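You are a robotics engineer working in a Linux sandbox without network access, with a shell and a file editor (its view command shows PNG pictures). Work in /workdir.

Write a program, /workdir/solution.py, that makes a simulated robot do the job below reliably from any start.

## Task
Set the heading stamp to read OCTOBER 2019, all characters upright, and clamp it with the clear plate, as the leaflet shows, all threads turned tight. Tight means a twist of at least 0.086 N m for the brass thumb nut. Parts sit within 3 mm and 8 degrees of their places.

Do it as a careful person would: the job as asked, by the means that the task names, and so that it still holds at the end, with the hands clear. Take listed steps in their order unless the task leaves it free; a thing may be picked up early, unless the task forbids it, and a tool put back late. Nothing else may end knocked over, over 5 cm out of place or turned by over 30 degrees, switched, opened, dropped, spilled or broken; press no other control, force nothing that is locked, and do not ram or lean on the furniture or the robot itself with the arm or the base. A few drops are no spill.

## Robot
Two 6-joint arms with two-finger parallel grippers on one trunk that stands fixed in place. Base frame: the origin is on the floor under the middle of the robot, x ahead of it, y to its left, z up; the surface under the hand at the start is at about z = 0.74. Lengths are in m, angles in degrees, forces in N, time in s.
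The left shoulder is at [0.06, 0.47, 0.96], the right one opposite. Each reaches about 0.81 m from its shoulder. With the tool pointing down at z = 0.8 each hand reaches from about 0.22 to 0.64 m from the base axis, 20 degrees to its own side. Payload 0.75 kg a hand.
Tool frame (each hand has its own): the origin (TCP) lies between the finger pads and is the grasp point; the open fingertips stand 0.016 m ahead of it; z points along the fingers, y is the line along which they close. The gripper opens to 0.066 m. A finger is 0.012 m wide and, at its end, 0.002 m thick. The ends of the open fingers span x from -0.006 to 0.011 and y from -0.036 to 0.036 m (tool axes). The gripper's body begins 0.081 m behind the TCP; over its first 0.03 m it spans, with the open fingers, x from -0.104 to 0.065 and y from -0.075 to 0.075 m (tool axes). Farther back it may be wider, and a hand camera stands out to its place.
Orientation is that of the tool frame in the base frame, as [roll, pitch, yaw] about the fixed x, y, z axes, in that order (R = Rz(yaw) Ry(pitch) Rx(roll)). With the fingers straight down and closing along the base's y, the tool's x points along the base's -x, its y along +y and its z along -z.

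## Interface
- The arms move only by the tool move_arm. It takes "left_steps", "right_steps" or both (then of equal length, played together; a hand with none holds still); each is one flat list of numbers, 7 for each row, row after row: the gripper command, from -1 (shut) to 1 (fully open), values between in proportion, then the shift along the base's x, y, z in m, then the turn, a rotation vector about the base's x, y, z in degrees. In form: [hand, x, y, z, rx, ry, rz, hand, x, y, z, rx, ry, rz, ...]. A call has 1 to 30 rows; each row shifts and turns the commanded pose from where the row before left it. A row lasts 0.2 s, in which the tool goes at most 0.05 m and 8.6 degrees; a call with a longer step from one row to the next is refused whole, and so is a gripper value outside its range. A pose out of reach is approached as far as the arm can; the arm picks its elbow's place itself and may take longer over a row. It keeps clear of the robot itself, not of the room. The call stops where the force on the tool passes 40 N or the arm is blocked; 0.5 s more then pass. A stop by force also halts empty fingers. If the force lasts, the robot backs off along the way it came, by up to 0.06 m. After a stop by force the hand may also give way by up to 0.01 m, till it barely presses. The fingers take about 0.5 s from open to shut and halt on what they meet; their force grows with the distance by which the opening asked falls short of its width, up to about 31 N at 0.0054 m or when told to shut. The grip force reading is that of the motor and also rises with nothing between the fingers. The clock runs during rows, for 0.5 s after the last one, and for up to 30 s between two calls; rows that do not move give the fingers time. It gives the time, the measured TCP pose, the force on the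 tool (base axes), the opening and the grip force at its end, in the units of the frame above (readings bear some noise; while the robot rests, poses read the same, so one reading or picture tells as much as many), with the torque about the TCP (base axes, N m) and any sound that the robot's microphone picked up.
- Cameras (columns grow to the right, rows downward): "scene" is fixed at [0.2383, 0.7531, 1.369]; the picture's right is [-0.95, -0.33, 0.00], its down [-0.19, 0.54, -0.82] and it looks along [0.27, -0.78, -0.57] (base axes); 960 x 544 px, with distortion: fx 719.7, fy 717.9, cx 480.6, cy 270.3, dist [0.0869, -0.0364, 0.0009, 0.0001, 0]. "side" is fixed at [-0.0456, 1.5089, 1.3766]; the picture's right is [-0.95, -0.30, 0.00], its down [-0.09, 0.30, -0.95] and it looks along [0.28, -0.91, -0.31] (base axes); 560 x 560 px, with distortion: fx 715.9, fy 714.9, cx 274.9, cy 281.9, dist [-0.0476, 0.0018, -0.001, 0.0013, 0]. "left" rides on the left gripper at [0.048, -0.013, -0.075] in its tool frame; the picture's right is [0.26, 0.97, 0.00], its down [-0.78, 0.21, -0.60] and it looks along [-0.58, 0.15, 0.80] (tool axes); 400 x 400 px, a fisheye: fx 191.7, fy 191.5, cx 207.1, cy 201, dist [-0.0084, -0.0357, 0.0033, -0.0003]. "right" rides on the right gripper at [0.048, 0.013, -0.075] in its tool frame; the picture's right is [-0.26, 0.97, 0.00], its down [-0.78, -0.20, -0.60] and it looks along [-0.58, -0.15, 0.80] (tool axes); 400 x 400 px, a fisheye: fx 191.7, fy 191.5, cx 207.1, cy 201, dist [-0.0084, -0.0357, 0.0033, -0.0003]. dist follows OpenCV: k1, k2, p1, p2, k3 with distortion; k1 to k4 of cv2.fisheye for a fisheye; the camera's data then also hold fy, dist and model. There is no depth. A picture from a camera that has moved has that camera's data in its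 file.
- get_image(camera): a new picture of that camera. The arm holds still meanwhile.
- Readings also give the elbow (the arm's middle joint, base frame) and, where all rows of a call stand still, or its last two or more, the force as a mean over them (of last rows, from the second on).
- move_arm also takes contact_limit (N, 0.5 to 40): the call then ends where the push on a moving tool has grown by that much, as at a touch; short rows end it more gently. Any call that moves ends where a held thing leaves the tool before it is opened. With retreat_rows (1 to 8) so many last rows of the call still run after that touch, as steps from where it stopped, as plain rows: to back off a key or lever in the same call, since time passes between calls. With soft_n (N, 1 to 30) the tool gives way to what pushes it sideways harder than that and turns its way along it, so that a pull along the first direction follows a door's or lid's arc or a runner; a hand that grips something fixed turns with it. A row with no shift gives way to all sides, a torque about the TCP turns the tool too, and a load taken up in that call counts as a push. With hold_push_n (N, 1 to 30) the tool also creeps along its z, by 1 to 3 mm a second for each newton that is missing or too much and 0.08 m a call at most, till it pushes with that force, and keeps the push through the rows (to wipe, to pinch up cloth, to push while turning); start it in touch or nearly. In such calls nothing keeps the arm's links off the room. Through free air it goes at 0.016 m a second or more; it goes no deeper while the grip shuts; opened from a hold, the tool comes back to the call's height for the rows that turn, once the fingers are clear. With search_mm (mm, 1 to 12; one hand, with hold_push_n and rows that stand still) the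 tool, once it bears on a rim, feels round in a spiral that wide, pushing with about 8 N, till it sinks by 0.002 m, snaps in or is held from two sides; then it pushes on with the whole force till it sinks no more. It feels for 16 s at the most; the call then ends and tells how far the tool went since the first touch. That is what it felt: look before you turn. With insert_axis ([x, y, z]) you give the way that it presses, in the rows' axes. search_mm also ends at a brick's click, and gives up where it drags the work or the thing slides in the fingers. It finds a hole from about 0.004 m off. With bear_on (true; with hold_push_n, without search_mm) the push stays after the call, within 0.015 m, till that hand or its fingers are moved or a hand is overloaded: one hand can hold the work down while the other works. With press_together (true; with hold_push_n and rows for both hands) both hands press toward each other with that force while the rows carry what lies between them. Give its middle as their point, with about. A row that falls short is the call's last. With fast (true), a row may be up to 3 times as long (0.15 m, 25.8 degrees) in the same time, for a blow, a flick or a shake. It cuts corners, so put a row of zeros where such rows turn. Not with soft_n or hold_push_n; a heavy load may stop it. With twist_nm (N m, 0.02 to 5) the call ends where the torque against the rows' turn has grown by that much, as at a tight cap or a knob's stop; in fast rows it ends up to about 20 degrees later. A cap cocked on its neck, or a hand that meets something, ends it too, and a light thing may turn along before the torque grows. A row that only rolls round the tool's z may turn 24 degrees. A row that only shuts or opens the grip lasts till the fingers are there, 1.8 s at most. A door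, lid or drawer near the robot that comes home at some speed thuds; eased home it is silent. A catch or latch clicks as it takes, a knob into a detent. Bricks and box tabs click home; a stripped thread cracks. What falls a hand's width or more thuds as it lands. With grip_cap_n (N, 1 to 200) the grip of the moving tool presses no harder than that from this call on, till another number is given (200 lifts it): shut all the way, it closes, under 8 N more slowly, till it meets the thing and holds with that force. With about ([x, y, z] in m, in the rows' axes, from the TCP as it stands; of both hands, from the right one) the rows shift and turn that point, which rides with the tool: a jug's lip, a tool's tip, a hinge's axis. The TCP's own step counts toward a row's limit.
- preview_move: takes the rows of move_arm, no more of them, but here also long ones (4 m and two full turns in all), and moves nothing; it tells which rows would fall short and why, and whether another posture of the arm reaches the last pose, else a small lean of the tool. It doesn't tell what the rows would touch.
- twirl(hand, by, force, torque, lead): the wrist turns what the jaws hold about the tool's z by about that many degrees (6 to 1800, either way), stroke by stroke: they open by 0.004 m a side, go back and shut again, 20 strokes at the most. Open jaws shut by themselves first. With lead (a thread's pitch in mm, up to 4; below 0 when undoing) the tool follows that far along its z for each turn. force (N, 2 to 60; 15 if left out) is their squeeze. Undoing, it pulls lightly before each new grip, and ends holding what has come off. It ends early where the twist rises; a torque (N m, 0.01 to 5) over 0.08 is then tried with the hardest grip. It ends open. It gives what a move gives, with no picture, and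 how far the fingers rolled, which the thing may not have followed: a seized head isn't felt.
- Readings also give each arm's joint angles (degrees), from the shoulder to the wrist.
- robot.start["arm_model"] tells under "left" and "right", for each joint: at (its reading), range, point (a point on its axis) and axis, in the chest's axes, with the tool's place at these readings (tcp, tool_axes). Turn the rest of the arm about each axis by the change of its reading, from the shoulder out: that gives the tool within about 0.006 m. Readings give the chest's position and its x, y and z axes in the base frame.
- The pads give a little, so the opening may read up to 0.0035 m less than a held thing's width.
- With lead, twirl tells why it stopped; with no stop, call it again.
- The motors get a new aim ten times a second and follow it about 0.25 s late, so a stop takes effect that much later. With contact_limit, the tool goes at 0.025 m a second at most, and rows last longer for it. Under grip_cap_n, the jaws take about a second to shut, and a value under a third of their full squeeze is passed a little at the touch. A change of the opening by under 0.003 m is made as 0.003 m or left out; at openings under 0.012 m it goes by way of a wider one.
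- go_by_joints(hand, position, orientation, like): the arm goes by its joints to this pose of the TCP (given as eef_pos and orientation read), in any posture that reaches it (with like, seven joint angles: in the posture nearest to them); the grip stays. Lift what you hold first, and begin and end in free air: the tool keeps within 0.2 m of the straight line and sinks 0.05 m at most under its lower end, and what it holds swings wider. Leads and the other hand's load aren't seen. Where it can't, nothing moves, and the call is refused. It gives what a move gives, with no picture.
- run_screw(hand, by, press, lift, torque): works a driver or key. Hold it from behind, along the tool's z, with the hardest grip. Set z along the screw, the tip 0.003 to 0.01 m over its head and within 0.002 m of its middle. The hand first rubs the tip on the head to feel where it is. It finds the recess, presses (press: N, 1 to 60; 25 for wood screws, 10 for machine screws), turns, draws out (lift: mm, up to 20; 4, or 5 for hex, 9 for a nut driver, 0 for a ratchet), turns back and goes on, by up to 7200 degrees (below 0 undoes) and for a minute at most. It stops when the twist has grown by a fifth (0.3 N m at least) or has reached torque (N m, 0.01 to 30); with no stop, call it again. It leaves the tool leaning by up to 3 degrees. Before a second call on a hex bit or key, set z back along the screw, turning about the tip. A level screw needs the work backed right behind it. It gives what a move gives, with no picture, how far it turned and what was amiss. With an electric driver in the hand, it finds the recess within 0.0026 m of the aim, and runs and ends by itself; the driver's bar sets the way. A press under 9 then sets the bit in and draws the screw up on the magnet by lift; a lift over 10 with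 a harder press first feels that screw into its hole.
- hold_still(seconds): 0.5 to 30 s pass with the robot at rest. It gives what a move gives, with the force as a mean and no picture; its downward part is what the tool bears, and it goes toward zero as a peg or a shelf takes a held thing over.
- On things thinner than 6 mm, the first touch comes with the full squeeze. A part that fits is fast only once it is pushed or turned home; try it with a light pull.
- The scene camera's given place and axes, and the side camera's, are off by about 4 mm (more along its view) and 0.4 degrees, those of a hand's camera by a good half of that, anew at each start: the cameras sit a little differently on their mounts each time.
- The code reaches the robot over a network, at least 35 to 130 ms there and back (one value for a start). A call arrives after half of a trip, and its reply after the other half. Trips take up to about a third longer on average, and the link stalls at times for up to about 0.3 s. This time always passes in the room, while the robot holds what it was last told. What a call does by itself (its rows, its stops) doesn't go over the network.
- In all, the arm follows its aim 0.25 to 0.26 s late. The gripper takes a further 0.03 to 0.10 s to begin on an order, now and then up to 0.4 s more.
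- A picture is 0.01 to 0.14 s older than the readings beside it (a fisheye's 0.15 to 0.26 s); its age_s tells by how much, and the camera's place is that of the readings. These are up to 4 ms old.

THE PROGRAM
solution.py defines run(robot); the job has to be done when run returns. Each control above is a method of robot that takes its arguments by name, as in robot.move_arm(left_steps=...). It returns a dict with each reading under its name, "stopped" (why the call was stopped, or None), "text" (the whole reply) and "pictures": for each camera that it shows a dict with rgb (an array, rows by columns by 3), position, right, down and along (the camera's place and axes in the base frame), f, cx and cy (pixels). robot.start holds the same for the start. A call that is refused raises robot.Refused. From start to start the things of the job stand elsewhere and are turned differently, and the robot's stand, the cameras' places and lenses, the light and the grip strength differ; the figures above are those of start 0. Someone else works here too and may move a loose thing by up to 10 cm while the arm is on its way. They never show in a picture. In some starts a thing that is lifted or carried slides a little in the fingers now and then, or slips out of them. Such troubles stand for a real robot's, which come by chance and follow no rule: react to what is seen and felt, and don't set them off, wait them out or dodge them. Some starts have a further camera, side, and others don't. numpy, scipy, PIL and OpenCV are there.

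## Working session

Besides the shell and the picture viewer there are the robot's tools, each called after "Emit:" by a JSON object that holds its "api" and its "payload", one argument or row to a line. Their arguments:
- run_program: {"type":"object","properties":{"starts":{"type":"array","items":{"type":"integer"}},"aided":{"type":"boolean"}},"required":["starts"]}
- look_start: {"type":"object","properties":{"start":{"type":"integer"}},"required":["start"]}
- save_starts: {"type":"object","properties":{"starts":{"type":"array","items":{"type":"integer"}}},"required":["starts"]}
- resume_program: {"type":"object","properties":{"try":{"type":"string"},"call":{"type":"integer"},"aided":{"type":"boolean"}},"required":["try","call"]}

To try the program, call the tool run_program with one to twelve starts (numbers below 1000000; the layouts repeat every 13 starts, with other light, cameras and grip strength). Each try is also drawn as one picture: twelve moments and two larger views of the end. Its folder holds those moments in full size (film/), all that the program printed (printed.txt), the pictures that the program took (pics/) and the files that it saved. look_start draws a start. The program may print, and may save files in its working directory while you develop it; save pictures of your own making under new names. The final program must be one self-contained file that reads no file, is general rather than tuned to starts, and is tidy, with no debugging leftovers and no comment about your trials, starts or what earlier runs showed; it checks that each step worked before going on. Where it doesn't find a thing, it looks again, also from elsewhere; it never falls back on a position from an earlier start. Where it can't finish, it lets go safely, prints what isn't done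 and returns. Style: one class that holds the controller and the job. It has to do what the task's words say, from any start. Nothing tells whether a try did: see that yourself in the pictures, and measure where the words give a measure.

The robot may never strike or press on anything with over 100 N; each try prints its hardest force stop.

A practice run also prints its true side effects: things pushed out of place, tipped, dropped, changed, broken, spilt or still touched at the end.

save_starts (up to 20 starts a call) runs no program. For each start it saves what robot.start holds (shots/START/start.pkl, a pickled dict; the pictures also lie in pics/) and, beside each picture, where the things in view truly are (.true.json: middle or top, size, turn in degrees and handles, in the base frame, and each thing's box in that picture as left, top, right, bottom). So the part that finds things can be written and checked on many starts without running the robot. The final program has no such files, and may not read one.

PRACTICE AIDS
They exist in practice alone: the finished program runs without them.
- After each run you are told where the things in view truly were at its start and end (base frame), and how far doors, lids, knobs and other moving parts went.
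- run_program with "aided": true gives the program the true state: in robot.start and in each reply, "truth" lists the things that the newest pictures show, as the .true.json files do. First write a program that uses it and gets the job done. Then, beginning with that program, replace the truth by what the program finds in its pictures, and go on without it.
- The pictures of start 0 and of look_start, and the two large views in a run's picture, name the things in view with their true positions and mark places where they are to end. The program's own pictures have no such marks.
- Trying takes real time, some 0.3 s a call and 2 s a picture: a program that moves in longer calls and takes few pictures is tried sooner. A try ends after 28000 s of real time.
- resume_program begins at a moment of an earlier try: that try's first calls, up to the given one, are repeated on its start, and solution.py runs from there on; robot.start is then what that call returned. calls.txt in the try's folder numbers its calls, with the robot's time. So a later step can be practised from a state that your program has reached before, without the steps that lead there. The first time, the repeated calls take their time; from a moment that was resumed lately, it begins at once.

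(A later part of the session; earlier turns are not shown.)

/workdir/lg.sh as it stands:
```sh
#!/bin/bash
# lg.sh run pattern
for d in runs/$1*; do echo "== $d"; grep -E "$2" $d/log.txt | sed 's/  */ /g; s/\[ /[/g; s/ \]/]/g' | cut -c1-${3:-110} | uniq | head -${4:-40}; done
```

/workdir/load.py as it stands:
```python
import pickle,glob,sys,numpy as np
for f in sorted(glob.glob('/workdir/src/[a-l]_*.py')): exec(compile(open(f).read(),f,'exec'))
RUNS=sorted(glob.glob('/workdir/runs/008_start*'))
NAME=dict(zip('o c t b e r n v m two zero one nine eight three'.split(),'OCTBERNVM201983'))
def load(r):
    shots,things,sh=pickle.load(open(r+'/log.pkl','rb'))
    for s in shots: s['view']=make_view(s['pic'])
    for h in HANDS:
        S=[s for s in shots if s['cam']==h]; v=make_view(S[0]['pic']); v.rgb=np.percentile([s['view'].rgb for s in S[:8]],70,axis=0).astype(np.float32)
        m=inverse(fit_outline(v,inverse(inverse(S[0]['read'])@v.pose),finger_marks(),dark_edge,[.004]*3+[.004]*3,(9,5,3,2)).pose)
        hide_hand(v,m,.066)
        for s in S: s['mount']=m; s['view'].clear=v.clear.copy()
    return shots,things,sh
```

Emit:
{"api": "run_program", "payload": {
  "starts": [3,8,10,13,5,7],
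  "aided": true
}}

```text
start 3: the program ran to its end; ended at 3478 s after 1445 calls; force stops 0; side effects: none; picture: runs/052_start3/film.png
truly, at the start (base frame, m): stamp frame middle [0.368, -0.105, 0.765], turned 172.0 degrees; letter o peg middle [0.363, 0.151, 0.756], turned -128.0 degrees; letter c peg middle [0.575, 0.335, 0.756], turned -6.0 degrees; letter t peg middle [0.324, 0.062, 0.756], turned 154.0 degrees; letter o peg middle [0.478, 0.067, 0.756], turned 63.0 degrees; letter b peg middle [0.661, 0.248, 0.756], turned -125.0 degrees; letter e peg middle [0.512, 0.334, 0.756], turned 9.0 degrees; letter r peg middle [0.431, 0.046, 0.756], turned 59.0 degrees; figure two peg middle [0.315, -0.191, 0.756], turned -169.0 degrees; figure zero peg middle [0.511, -0.35, 0.756], turned -129.0 degrees; figure one peg middle [0.568, -0.365, 0.756], turned 104.0 degrees; figure nine peg middle [0.588, -0.242, 0.756], turned 122.0 degrees; clear clamp plate middle [0.579, -0.017, 0.753], turned 75.0 degrees; brass thumb nut middle [0.593, -0.176, 0.747], turned 21.0 degrees; brass thumb nut middle [0.676, -0.334, 0.747], turned 14.0 degrees; letter m peg middle [0.478, 0.153, 0.764], turned -90.0 degrees
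truly, at the end (base frame, m): stamp frame middle [0.368, -0.106, 0.765], turned 171.0 degrees; letter o peg middle [0.425, -0.134, 0.758], turned 171.0 degrees; letter c peg middle [0.405, -0.13, 0.758], turned 171.0 degrees; letter t peg middle [0.385, -0.127, 0.758], turned 171.0 degrees; letter o peg middle [0.365, -0.123, 0.758], turned 171.0 degrees; letter b peg middle [0.344, -0.121, 0.758], turned 171.0 degrees; letter e peg middle [0.325, -0.117, 0.758], turned 171.0 degrees; letter r peg middle [0.304, -0.114, 0.758], turned 171.0 degrees; figure two peg middle [0.401, -0.093, 0.758], turned 171.0 degrees; figure zero peg middle [0.381, -0.09, 0.758], turned 171.0 degrees; figure one peg middle [0.36, -0.087, 0.758], turned 171.0 degrees; figure nine peg middle [0.34, -0.083, 0.758], turned 171.0 degrees; clear clamp plate middle [0.369, -0.106, 0.788], turned -9.0 degrees; brass thumb nut middle [0.452, -0.119, 0.788], turned 155.0 degrees; brass thumb nut middle [0.167, -0.023, 0.749], turned 106.0 degrees; figure three peg middle [0.501, -0.277, 0.764], turned -180.0 degrees

start 8: the program ran to its end; ended at 2035 s after 711 calls; force stops 0; side effects: none; picture: runs/052_start8/film.png
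truly, at the start (base frame, m): stamp frame middle [0.435, -0.097, 0.765], turned -8.0 degrees; letter o peg middle [0.473, 0.251, 0.756], turned -129.0 degrees; letter c peg middle [0.326, 0.133, 0.756], turned 6.0 degrees; letter t peg middle [0.513, 0.215, 0.756], turned 150.0 degrees; letter o peg middle [0.604, 0.13, 0.756], turned 35.0 degrees; letter b peg middle [0.426, 0.069, 0.756], turned -120.0 degrees; letter e peg middle [0.343, -0.009, 0.756], turned -155.0 degrees; letter r peg middle [0.653, -0.044, 0.756], turned -11.0 degrees; figure two peg middle [0.625, -0.284, 0.756], turned 86.0 degrees; figure zero peg middle [0.385, -0.341, 0.756], turned -146.0 degrees; figure one peg middle [0.642, -0.413, 0.756], turned -151.0 degrees; figure nine peg middle [0.491, -0.178, 0.756], turned -77.0 degrees; clear clamp plate middle [0.593, -0.153, 0.753], turned -90.0 degrees; brass thumb nut middle [0.458, -0.456, 0.747], turned -81.0 degrees; brass thumb nut middle [0.555, -0.356, 0.747], turned 171.0 degrees; figure eight peg middle [0.501, -0.293, 0.764], turned -90.0 degrees
truly, at the end (base frame, m): stamp frame middle [0.44, -0.091, 0.765], turned -8.0 degrees; letter o peg middle [0.443, -0.073, 0.758], turned -8.0 degrees; letter c peg middle [0.402, -0.068, 0.758], turned -8.0 degrees; letter t peg middle [0.423, -0.07, 0.758], turned -8.0 degrees; letter o peg middle [0.382, -0.065, 0.758], turned -8.0 degrees; letter b peg middle [0.462, -0.076, 0.758], turned -8.0 degrees; letter e peg middle [0.483, -0.079, 0.758], turned -7.0 degrees; letter r peg middle [0.503, -0.082, 0.758], turned -8.0 degrees; figure two peg middle [0.408, -0.104, 0.758], turned -8.0 degrees; figure zero peg middle [0.428, -0.107, 0.758], turned -8.0 degrees; figure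 one peg middle [0.423, -0.173, 0.748], turned -45.0 degrees; figure nine peg middle [0.325, -0.198, 0.756], turned -180.0 degrees; clear clamp plate middle [0.39, -0.393, 0.753], turned -91.0 degrees; brass thumb nut middle [0.458, -0.456, 0.747], turned -81.0 degrees; brass thumb nut middle [0.555, -0.356, 0.747], turned 171.0 degrees; figure three peg middle [0.501, -0.377, 0.764], turned 180.0 degrees

start 10: the program ran to its end; ended at 2565 s after 928 calls; force stops 0; side effects: none; picture: runs/052_start10/film.png
truly, at the start (base frame, m): stamp frame middle [0.494, -0.018, 0.765], turned -88.0 degrees; letter o peg middle [0.641, -0.051, 0.756], turned -2.0 degrees; letter c peg middle [0.325, -0.034, 0.756], turned -148.0 degrees; letter t peg middle [0.456, 0.358, 0.756], turned -74.0 degrees; letter o peg middle [0.406, -0.11, 0.756], turned -164.0 degrees; letter b peg middle [0.314, 0.115, 0.756], turned 72.0 degrees; letter e peg middle [0.61, 0.254, 0.756], turned 43.0 degrees; letter r peg middle [0.516, 0.335, 0.756], turned 102.0 degrees; figure two peg middle [0.617, -0.234, 0.756], turned 58.0 degrees; figure zero peg middle [0.352, -0.117, 0.756], turned 146.0 degrees; figure one peg middle [0.556, -0.14, 0.756], turned -89.0 degrees; figure nine peg middle [0.578, -0.207, 0.756], turned -40.0 degrees; clear clamp plate middle [0.637, 0.092, 0.753], turned -90.0 degrees; brass thumb nut middle [0.597, -0.335, 0.747], turned -67.0 degrees; brass thumb nut middle [0.417, -0.02, 0.747], turned 107.0 degrees; letter m peg middle [0.478, 0.153, 0.764], turned -90.0 degrees
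truly, at the end (base frame, m): stamp frame middle [0.443, -0.019, 0.765], turned -61.0 degrees; letter o peg middle [0.459, -0.01, 0.758], turned -60.0 degrees; letter c peg middle [0.438, 0.026, 0.758], turned -60.0 degrees; letter t peg middle [0.448, 0.008, 0.758], turned -60.0 degrees; letter o peg middle [0.428, 0.044, 0.758], turned -60.0 degrees; letter b peg middle [0.469, -0.028, 0.758], turned -60.0 degrees; letter e peg middle [0.479, -0.046, 0.758], turned -60.0 degrees; letter r peg middle [0.489, -0.064, 0.758], turned -61.0 degrees; figure two peg middle [0.413, -0.001, 0.758], turned -61.0 degrees; figure zero peg middle [0.423, -0.019, 0.758], turned -61.0 degrees; figure one peg middle [0.432, -0.036, 0.758], turned -61.0 degrees; figure nine peg middle [0.442, -0.055, 0.758], turned -61.0 degrees; clear clamp plate middle [0.444, -0.019, 0.788], turned -61.0 degrees; brass thumb nut middle [0.485, -0.093, 0.788], turned 100.0 degrees; brass thumb nut middle [0.401, 0.055, 0.788], turned -127.0 degrees; figure three peg middle [0.501, -0.277, 0.764], turned 180.0 degrees

start 13: the program ran to its end; ended at 2660 s after 961 calls; force stops 0; side effects: none; picture: runs/052_start13/film.png
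truly, at the start (base frame, m): stamp frame middle [0.324, -0.175, 0.765], turned -116.0 degrees; letter o peg middle [0.549, 0.023, 0.756], turned -18.0 degrees; letter c peg middle [0.443, 0.036, 0.756], turned 69.0 degrees; letter t peg middle [0.538, 0.298, 0.756], turned -125.0 degrees; letter o peg middle [0.417, 0.164, 0.756], turned -120.0 degrees; letter b peg middle [0.38, 0.113, 0.756], turned -128.0 degrees; letter e peg middle [0.665, 0.231, 0.756], turned 143.0 degrees; letter r peg middle [0.681, 0.324, 0.756], turned -52.0 degrees; figure two peg middle [0.519, -0.029, 0.756], turned -91.0 degrees; figure zero peg middle [0.453, -0.058, 0.756], turned 158.0 degrees; figure one peg middle [0.372, -0.342, 0.756], turned 42.0 degrees; figure nine peg middle [0.61, -0.235, 0.756], turned 119.0 degrees; clear clamp plate middle [0.607, -0.063, 0.753], turned 92.0 degrees; brass thumb nut middle [0.5, -0.173, 0.747], turned -3.0 degrees; brass thumb nut middle [0.691, -0.216, 0.747], turned 139.0 degrees; figure eight peg middle [0.551, -0.243, 0.764], turned -90.0 degrees
truly, at the end (base frame, m): stamp frame middle [0.322, -0.175, 0.765], turned -116.0 degrees; letter o peg middle [0.338, -0.183, 0.758], turned -116.0 degrees; letter c peg middle [0.356, -0.146, 0.758], turned -116.0 degrees; letter t peg middle [0.347, -0.165, 0.758], turned -116.0 degrees; letter o peg middle [0.365, -0.127, 0.758], turned -116.0 degrees; letter b peg middle [0.329, -0.201, 0.758], turned -116.0 degrees; letter e peg middle [0.32, -0.22, 0.758], turned -116.0 degrees; letter r peg middle [0.311, -0.238, 0.758], turned -116.0 degrees; figure two peg middle [0.319, -0.14, 0.758], turned -116.0 degrees; figure zero peg middle [0.31, -0.158, 0.758], turned -116.0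 degrees; figure one peg middle [0.302, -0.176, 0.758], turned -116.0 degrees; figure nine peg middle [0.292, -0.195, 0.758], turned -116.0 degrees; clear clamp plate middle [0.322, -0.175, 0.788], turned -116.0 degrees; brass thumb nut middle [0.359, -0.099, 0.788], turned 43.0 degrees; brass thumb nut middle [0.285, -0.252, 0.788], turned -17.0 degrees; figure three peg middle [0.551, -0.327, 0.764], turned 180.0 degrees

start 5: the program ran to its end; ended at 1955 s after 721 calls; force stops 0; side effects: none; picture: runs/052_start5/film.png
truly, at the start (base frame, m): stamp frame middle [0.482, -0.125, 0.765], turned -90.0 degrees; letter o peg middle [0.428, 0.092, 0.756], turned -137.0 degrees; letter c peg middle [0.695, 0.189, 0.756], turned -159.0 degrees; letter t peg middle [0.361, -0.31, 0.756], turned 146.0 degrees; letter o peg middle [0.647, -0.184, 0.756], turned -86.0 degrees; letter b peg middle [0.591, -0.106, 0.756], turned -72.0 degrees; letter e peg middle [0.431, 0.234, 0.756], turned -11.0 degrees; letter r peg middle [0.567, -0.044, 0.756], turned -80.0 degrees; figure two peg middle [0.613, -0.461, 0.756], turned 42.0 degrees; figure zero peg middle [0.665, -0.253, 0.756], turned -117.0 degrees; figure one peg middle [0.407, -0.443, 0.756], turned -44.0 degrees; figure nine peg middle [0.393, -0.407, 0.756], turned -176.0 degrees; clear clamp plate middle [0.358, -0.131, 0.753], turned -71.0 degrees; brass thumb nut middle [0.553, -0.154, 0.747], turned 150.0 degrees; brass thumb nut middle [0.623, -0.309, 0.747], turned 146.0 degrees; letter m peg middle [0.478, 0.053, 0.764], turned -90.0 degrees
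truly, at the end (base frame, m): stamp frame middle [0.461, -0.145, 0.765], turned -80.0 degrees; letter o peg middle [0.468, -0.082, 0.758], turned -80.0 degrees; letter c peg middle [0.472, -0.102, 0.758], turned -79.0 degrees; letter t peg middle [0.475, -0.121, 0.758], turned -80.0 degrees; letter o peg middle [0.479, -0.141, 0.758], turned -80.0 degrees; letter b peg middle [0.483, -0.162, 0.758], turned -80.0 degrees; letter e peg middle [0.486, -0.182, 0.758], turned -80.0 degrees; letter r peg middle [0.49, -0.202, 0.758], turned -80.0 degrees; figure two peg middle [0.438, -0.118, 0.758], turned -80.0 degrees; figure zero peg middle [0.442, -0.138, 0.758], turned -80.0 degrees; figure one peg middle [0.446, -0.158, 0.758], turned -80.0 degrees; figure nine peg middle [0.449, -0.178, 0.758], turned -80.0 degrees; clear clamp plate middle [0.461, -0.145, 0.788], turned -80.0 degrees; brass thumb nut middle [0.446, -0.061, 0.788], turned -179.0 degrees; brass thumb nut middle [0.476, -0.229, 0.788], turned 49.0 degrees; figure three peg middle [0.501, -0.377, 0.764], turned -180.0 degrees

start 7: the program ran to its end; ended at 1921 s after 813 calls; force stops 0; side effects: none; picture: runs/052_start7/film.png
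truly, at the start (base frame, m): stamp frame middle [0.505, -0.109, 0.765], turned -92.0 degrees; letter o peg middle [0.672, -0.074, 0.756], turned 75.0 degrees; letter c peg middle [0.397, -0.128, 0.756], turned -133.0 degrees; letter t peg middle [0.677, -0.168, 0.756], turned 61.0 degrees; letter o peg middle [0.359, 0.279, 0.756], turned -86.0 degrees; letter b peg middle [0.423, -0.084, 0.756], turned 54.0 degrees; letter e peg middle [0.388, 0.103, 0.756], turned -93.0 degrees; letter r peg middle [0.397, 0.003, 0.756], turned -174.0 degrees; figure two peg middle [0.326, -0.146, 0.756], turned -60.0 degrees; figure zero peg middle [0.413, -0.223, 0.756], turned 66.0 degrees; figure one peg middle [0.572, -0.362, 0.756], turned -46.0 degrees; figure nine peg middle [0.545, -0.495, 0.756], turned -97.0 degrees; clear clamp plate middle [0.595, -0.12, 0.753], turned -90.0 degrees; brass thumb nut middle [0.631, -0.302, 0.747], turned -10.0 degrees; brass thumb nut middle [0.619, -0.45, 0.747], turned -70.0 degrees; letter m peg middle [0.478, 0.053, 0.764], turned -90.0 degrees
truly, at the end (base frame, m): stamp frame middle [0.465, -0.132, 0.765], turned -69.0 degrees; letter o peg middle [0.459, -0.068, 0.758], turned -69.0 degrees; letter c peg middle [0.467, -0.087, 0.758], turned -69.0 degrees; letter t peg middle [0.474, -0.106, 0.758], turned -69.0 degrees; letter o peg middle [0.482, -0.125, 0.758], turned -69.0 degrees; letter b peg middle [0.489, -0.145, 0.758], turned -69.0 degrees; letter e peg middle [0.497, -0.164, 0.758], turned -68.0 degrees; letter r peg middle [0.504, -0.182, 0.758], turned -68.0 degrees; figure two peg middle [0.437, -0.11, 0.758], turned -69.0 degrees; figure zero peg middle [0.444, -0.129, 0.758], turned -69.0 degrees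; figure one peg middle [0.452, -0.148, 0.758], turned -69.0 degrees; figure nine peg middle [0.459, -0.167, 0.758], turned -68.0 degrees; clear clamp plate middle [0.465, -0.132, 0.788], turned -69.0 degrees; brass thumb nut middle [0.434, -0.053, 0.788], turned -106.0 degrees; brass thumb nut middle [0.495, -0.211, 0.788], turned 12.0 degrees; figure three peg middle [0.501, -0.377, 0.764], turned -180.0 degrees
```

```bash
cd /workdir && ./lg.sh 052 "DROP|Setback|Done|Not done|Traceback|Error" 100 34 | grep -v injected
```

```text
== runs/052_start10
[72] DROP nut None 23 30 [0.34 -0.019 0.82] False
[125] Setback: the peg isn't where it was
[250] DROP peg O 10 23 [0.35 -0.075 0.834] False
[516] Setback: the nut isn't where it was
[543] Setback: the right arm has stopped: stopped in row 5 (right hand): the held thing left the too
[558] Setback: things have moved around the nut
[928] Done.
== runs/052_start13
[75] DROP peg O 10 20 [0.449 -0.03 0.827] False
[219] DROP peg B 12 28 [0.329 0.027 0.833] False
[240] DROP peg None 14 26 [0.289 -0.023 0.82] False
[327] DROP peg E 4 22 [0.6 0.174 0.828] True
[609] DROP nut None 20 29 [0.393 -0.117 0.832] True
[670] DROP nut None 5 12 [0.366 -0.07 0.819] True
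[961] Done.
== runs/052_start3
[86] DROP peg O 3 11 [0.358 -0.02 0.8] False
[105] DROP peg O 22 27 [0.342 -0.018 0.834] False
[249] DROP peg B 18 24 [0.343 -0.017 0.832] False
[340] DROP peg E 7 19 [0.424 0.176 0.834] True
[613] DROP nut None 2 8 [0.223 -0.109 0.779] False
[624] DROP nut None 9 11 [0.281 -0.09 0.841] True
[701] Setback: a nut can't be found
[761] Setback: a nut can't be found
[837] Setback: a nut can't be found
[903] Setback: a nut can't be found
[973] Setback: a nut can't be found
[1041] Setback: a nut can't be found
[1099] Setback: a nut can't be found
[1159] Setback: a nut can't be found
[1229] Setback: a nut can't be found
[1293] Setback: a nut can't be found
[1369] Setback: a nut can't be found
[1443] Setback: a nut can't be found
[1445] Not done: starting nut 2, and what follows it.
== runs/052_start5
[81] DROP peg O 8 15 [0.552 -0.11 0.835] False
[157] DROP peg T 13 23 [0.437 -0.191 0.836] True
[171] DROP peg None 10 30 [0.49 -0.135 0.82] True
[273] DROP peg None 27 30 [0.38 -0.268 0.83] False
[721] Done.
== runs/052_start7
[85] DROP peg B 10 17 [0.298 -0.116 0.839] False
[137] DROP peg C 4 13 [0.415 -0.118 0.839] False
[216] Setback: the peg isn't where it was
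[359] DROP peg E 14 22 [0.348 -0. 0.834] False
[375] DROP peg E 9 11 [0.491 -0.162 0.838] True
[519] DROP plate None 3 14 [0.548 -0.127 0.826] False
[555] DROP nut None 10 14 [0.445 -0.079 0.837] True
[813] Done.
== runs/052_start8
[188] DROP peg B 21 26 [0.381 0.004 0.834] False
[277] DROP peg R 18 26 [0.425 -0.18 0.874] False
[347] DROP peg 2 18 22 [0.413 -0.121 0.841] True
[477] DROP peg 1 10 24 [0.55 -0.29 0.834] False
[638] Setback: things have moved around the peg
[645] Setback: things have moved around the peg
[652] Setback: things have moved around the peg
[659] Setback: things have moved around the peg
[666] Setback: things have moved around the peg
[673] Setback: things have moved around the peg
[709] Setback: the fingers don't get down to their grip
[711] Not done: setting peg 10, 1, and what follows it.
```

```bash
cd /workdir && awk -F'[][]' '$2>=477' runs/052_start8/log.txt | sed 's/  */ /g; s/\[ /[/g; s/ \]/]/g' | cut -c1-120 | grep -v "frame \[" | head -90
```

```text
[477] DROP peg 1 10 24 [0.55 -0.29 0.834] False
[477] Setback: the right arm has stopped: injected drop
[480] sync
[482] loose nut False True 0 [0.547 -0.36 0.747] 0 0.22 True
[482] loose plate False True 0 [0.601 -0.324 0.753] 0 0.21 False
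[482] loose plate False True 0 [0.598 -0.248 0.753] 0 0.21 True
[482] loose peg False False 1 [0.614 -0.322 0.748] -172 0.33 False
[484] loose nut False True 0 [0.548 -0.36 0.747] 0 0.13 True
[484] loose plate False True 0 [0.598 -0.247 0.753] 0 0.14 True
[484] loose peg False False 1 [0.613 -0.322 0.748] -170 0.23 True
[486] loose nut False True 0 [0.548 -0.36 0.747] 0 0.16 True
[486] loose peg False True 1 [0.609 -0.323 0.748] 10 0.14 True
[486] loose plate False True 0 [0.598 -0.247 0.753] 0 0.13 True
[491] loose plate False True 0 [0.598 -0.247 0.753] 0 0.12 True
[491] loose peg False True 1 [0.609 -0.324 0.748] 10 0.14 True
[492] descended [1.4 1. 1.]
[493] took right plate None width 0.0148 lean 0 room 0.006
[496] set down [0.3 -0.32] [0. -0.2 0.1]
[500] loose nut False True 0 [0.548 -0.36 0.747] 0 0.13 True
[502] loose nut False True 0 [0.548 -0.36 0.747] 0 0.16 True
[504] loose nut False True 0 [0.548 -0.36 0.747] 0 0.14 True
[506] loose nut False True 0 [0.547 -0.36 0.747] 0 0.2 True
[508] loose nut False True 0 [0.546 -0.36 0.747] 0 0.21 True
[508] loose nut False True 0 [0.449 -0.459 0.747] 0 0.25 True
[510] loose nut False True 0 [0.547 -0.36 0.747] 0 0.25 True
[512] sync
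[514] loose nut False True 0 [0.548 -0.36 0.747] 0 0.25 True
[529] sync
[546] loose peg False False 1 [0.225 -0.329 0.748] -82 0.33 False
[548] loose plate False True 0 [0.3 -0.32 0.753] 0 0.16 True
[548] loose peg False True 1 [0.227 -0.331 0.748] -82 0.14 True
[553] loose peg False True 1 [0.225 -0.331 0.748] -82 0.14 True
[553] loose plate False True 0 [0.3 -0.32 0.753] 0 0.12 True
[554] descended [0.9 0.3 1.4]
[555] took right plate None width 0.0148 lean 0 room 0.03
[558] set down [0.26 -0.16] [0.1 0.1 0.2]
[567] loose peg False True 1 [0.275 -0.23 0.748] 8 0.22 False
[567] loose plate False True 0 [0.261 -0.161 0.753] 0 0.25 True
[569] loose peg False True 1 [0.273 -0.234 0.748] 8 0.15 True
[574] loose peg False True 1 [0.274 -0.235 0.748] 10 0.15 True
[574] loose plate False True 0 [0.26 -0.16 0.753] 0 0.12 True
[575] descended [-0.4 -0.6 -0.5]
[576] took right plate None width 0.0148 lean 0 room 0.012
[579] set down [0.38 -0.4] [-0.1 0.4 3.2]
[595] loose plate False True 0 [0.38 -0.399 0.753] 0 0.25 True
[595] loose peg True True 1 [0.318 -0.22 0.748] 90 0.21 False
[603] loose plate False True 0 [0.379 -0.399 0.753] 0 0.25 True
[631] loose nut False True 0 [0.449 -0.46 0.747] 0 0.26 True
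[631] loose peg False False 1 [0.394 -0.473 0.748] -174 0.33 False
[633] loose nut False True 0 [0.448 -0.46 0.747] 0 0.15 True
[633] loose peg False True 1 [0.39 -0.474 0.748] 8 0.14 True
[633] loose plate False True 0 [0.38 -0.399 0.753] 0 0.13 True
[638] loose nut False True 0 [0.449 -0.46 0.747] 0 0.13 True
[638] loose plate False True 0 [0.38 -0.4 0.753] 0 0.17 True
[638] loose peg False True 1 [0.388 -0.472 0.748] 8 0.13 True
[638] Setback: things have moved around the peg
[640] loose nut False True 0 [0.449 -0.46 0.747] 0 0.16 True
[640] loose peg False True 1 [0.39 -0.475 0.748] 8 0.14 True
[640] loose plate False True 0 [0.38 -0.399 0.753] 0 0.13 True
[645] loose nut False True 0 [0.449 -0.46 0.747] 0 0.13 True
[645] loose plate False True 0 [0.379 -0.4 0.753] 0 0.17 True
[645] loose peg False True 1 [0.388 -0.472 0.748] 8 0.13 True
[645] Setback: things have moved around the peg
[647] loose nut False True 0 [0.448 -0.46 0.747] 0 0.16 True
[647] loose peg False True 1 [0.39 -0.474 0.748] 8 0.14 True
[647] loose plate False True 0 [0.38 -0.399 0.753] 0 0.13 True
[652] loose nut False True 0 [0.449 -0.46 0.747] 0 0.13 True
[652] loose plate False True 0 [0.38 -0.4 0.753] 0 0.16 True
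[652] loose peg False True 1 [0.388 -0.472 0.748] 8 0.13 True
[652] Setback: things have moved around the peg
[654] loose nut False True 0 [0.449 -0.46 0.747] 0 0.16 True
[654] loose peg False True 1 [0.39 -0.475 0.748] 8 0.14 True
[654] loose plate False True 0 [0.38 -0.399 0.753] 0 0.14 True
[659] loose nut False True 0 [0.449 -0.46 0.747] 0 0.13 True
[659] loose plate False True 0 [0.379 -0.4 0.753] 0 0.16 True
[659] loose peg False True 1 [0.387 -0.472 0.748] 8 0.13 True
[659] Setback: things have moved around the peg
[661] loose nut False True 0 [0.448 -0.46 0.747] 0 0.16 True
[661] loose peg False True 1 [0.39 -0.474 0.748] 8 0.14 True
[661] loose plate False True 0 [0.38 -0.399 0.753] 0 0.13 True
[666] loose nut False True 0 [0.449 -0.46 0.747] 0 0.13 True
[666] loose plate False True 0 [0.379 -0.4 0.753] 0 0.16 True
[666] loose peg False True 1 [0.388 -0.472 0.748] 8 0.13 True
[666] Setback: things have moved around the peg
[668] loose nut False True 0 [0.448 -0.46 0.747] 0 0.16 True
[668] loose peg False True 1 [0.39 -0.475 0.748] 8 0.14 True
[668] loose plate False True 0 [0.38 -0.399 0.753] 0 0.13 True
[673] loose nut False True 0 [0.449 -0.46 0.747] 0 0.13 True
[673] loose plate False True 0 [0.379 -0.4 0.753] 0 0.16 True
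[673] loose peg False True 1 [0.388 -0.472 0.748] 6 0.13 True
```

```bash
cd /workdir && awk -F'[][]' '$2>=585 && $2<=705' runs/052_start3/log.txt | sed 's/  */ /g; s/\[ /[/g; s/ \]/]/g' | cut -c1-120 | grep -v "frame \[" | head -50; cat show.py
```

```text
[587] stroke 0 0.06 1796 299 False 0.0177 [-1. -0.6 -3.4] [39.0, 14.0] 
[593] sits nut [0. 1.] 0.72 1.0
[594] descended [-1.4 0.2 0.3]
[597] stroke 0 0.06 2051 255 False 0.0177 [-1.2 0.6 -6.] [155.0, 14.0] 
[599] starting nut 2 1521.0
[605] descended [2.6 1.6 2.]
[608] descended [-0. 0.4 2.]
[609] took right nut None width 0.0174 lean 20 room 0.017
[611] sync
[613] DROP nut None 2 8 [0.223 -0.109 0.779] False
[613] Setback: the right arm has stopped: injected drop
[616] sync
[618] loose nut False True 0 [0.218 -0.109 0.747] 0 0.21 False
[621] loose nut False True 0 [0.219 -0.109 0.747] 0 0.13 True
[622] descended [0.9 -0.4 0.1]
[623] took right nut None width 0.0183 lean 0 room 0.008
[624] DROP nut None 9 11 [0.281 -0.09 0.841] True
[624] Setback: the right arm has stopped: injected drop
[627] sync
[646] sync
[664] sync
[687] loose nut True True 0 [0.464 -0.112 0.765] 0 0.21 True
[697] sync
[699] loose nut True True 1 [0.459 -0.122 0.767] 142 0.24 True
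[701] Setback: a nut can't be found
import sys,builtins,pickle
exec(open('load.py').read()); builtins.Thing=Thing
from plot import sheet
def draw(im,view,pts,col,z,off):
    for p in project(view,pts): cv2.circle(im,tuple(np.int32(((p+.5)*z-.5-off)*4)),3,col,-1,cv2.LINE_AA,2)
def edges(box):
    c=corners_of(box); return np.vstack([np.linspace(a,b,int(norm(a-b)/.002)+2) for a,b in itertools.combinations(c,2) if (a!=b).sum()==1])
def crop(e,z=3,win=(110,50,310,250),over=True):
    v=e['view']; im=cv2.resize(v.rgb,None,fx=z,fy=z,interpolation=cv2.INTER_CUBIC)[win[1]*z:win[3]*z,win[0]*z:win[2]*z].copy(); off=np.array(win[:2])*z
    if over and e['mount'] is not None:
        cam=e['tool']@e['mount']
        for kind,g,P,boxes in e['things']:
            if kind=='frame':
                draw(im,v,apply(inverse(cam)@P,np.vstack([FRAME_RIM]+MOUTHS)[:,:3]),(255,0,0),z,off)
                draw(im,v,apply(inverse(cam)@P,[(x+.003*np.cos(a),.003*np.sin(a),STUD_HEIGHT) for x in(-STUD_X,STUD_X) for a in np.arange(8)*np.pi/4]),(255,0,255),z,off)
        if e['held']:
            for b in BODIES[e['held']]: draw(im,v,apply(inverse(e['mount'])@inverse(e['grip']),edges(np.array(b))),(0,0,255),z,off)
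    cv2.putText(im,str(e['call']),(5,20),0,.6,(255,255,0),2); return im
if __name__=='__main__':
    L=pickle.load(open('runs/%s/log.pkl'%sys.argv[1],'rb')); calls=[int(c) for c in sys.argv[2].split(',')]
    z=int(sys.argv[3]) if len(sys.argv)>3 else 2; win=eval(sys.argv[4]) if len(sys.argv)>4 else (110,70,310,270); over=len(sys.argv)<6
    sheet([crop(e,z,win,over) for c in calls for e in L if e['call']==c],max(1,1300//(z*(win[2]-win[0]))),'a')
```

```bash
cd /workdir; ls; wc -l src/*; cat build.sh final.sh resume.sh lg.sh
```

```text
__pycache__
ba1.py
ba2.py
ba3.py
ba4.py
ba5.py
ba_data.pkl
body.py
build.sh
calls.py
cam.py
cams.pkl
cov.sh
cover.py
e1.py
e2.py
e3.py
e4.py
e5.py
e6.py
ed.py
ev1.py
final.sh
final_v1.py
fit1.py
fit2.py
fit3.py
fr1.py
fr2.pkl
fr2.py
g1.py
g2.py
glyph_mean.pkl
kin.py
labels.pkl
last.py
lg.sh
load.py
loose.pkl
means.pkl
mounts.pkl
obs1.pkl
obs1.py
off.py
pics
plot.py
pv.py
r41.sh
rain.py
rain2.py
resume.sh
runs
shots
show.py
solution.py
src
src_v1
src_v2
st.py
start0
stray.py
t.py
t1.py
t10.py
t11.py
t12.py
t13.py
t14.py
t15.py
t16.py
t17.py
t18.py
t19.py
t2.py
t20.py
t21.py
t22.py
t23.py
t24.py
t25.py
t26.py
t27.py
t28.py
t29.py
t3.py
t30.py
t31.py
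t32.py
t33.py
t34.py
t35.py
t36.py
t37.py
t38.py
t39.py
t4.py
t40.py
t41.py
t42.py
t43.py
t44.py
t45.py
t5.py
t6.py
t7.py
t8.py
t9.py
view
   175 src/a_base.py
   250 src/b_sight.py
   379 src/c_find.py
    72 src/d_calibrate.py
    43 src/dev_collect.py
    85 src/e_hand.py
   222 src/m_motion.py
   289 src/n_world.py
   315 src/o_skills.py
   299 src/p_job.py
    21 src/x_drop.py
    28 src/x_glide.py
    13 src/x_lift.py
    28 src/x_map.py
    19 src/x_more.py
    17 src/x_nut.py
    42 src/x_plate.py
    59 src/x_rain.py
    16 src/x_roll.py
     7 src/x_see.py
    12 src/x_text.py
    28 src/x_torque.py
    51 src/z_dev.py
  2470 total
#!/bin/bash
cd /workdir; cat src/[a-e]_*.py src/[m-p]_*.py $@ > solution.py; python3 -m pyflakes solution.py 2>/dev/null; python3 -c "import ast;ast.parse(open('solution.py').read())"; wc -l solution.py
#!/bin/bash
cd /workdir; cat src/[a-e]_*.py src/[m-p]_*.py | grep -v '#DBG' > solution.py; python3 -m py_compile solution.py && wc -l solution.py
#!/bin/bash
# resume.sh run_dir call [extra files]
cd /workdir; python3 - "$1" "$2" <<'P'
import pickle,sys
S=pickle.load(open('runs/'+sys.argv[1]+'/snaps.pkl','rb')); print(sorted(S))
open('/tmp/snap.py','w').write('\nSNAP = %r\n'%S[int(sys.argv[2])])
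P
./build.sh src/z_dev.py /tmp/snap.py ${@:3}
#!/bin/bash
# lg.sh run pattern
for d in runs/$1*; do echo "== $d"; grep -E "$2" $d/log.txt | sed 's/  */ /g; s/\[ /[/g; s/ \]/]/g' | cut -c1-${3:-110} | uniq | head -${4:-40}; done
```

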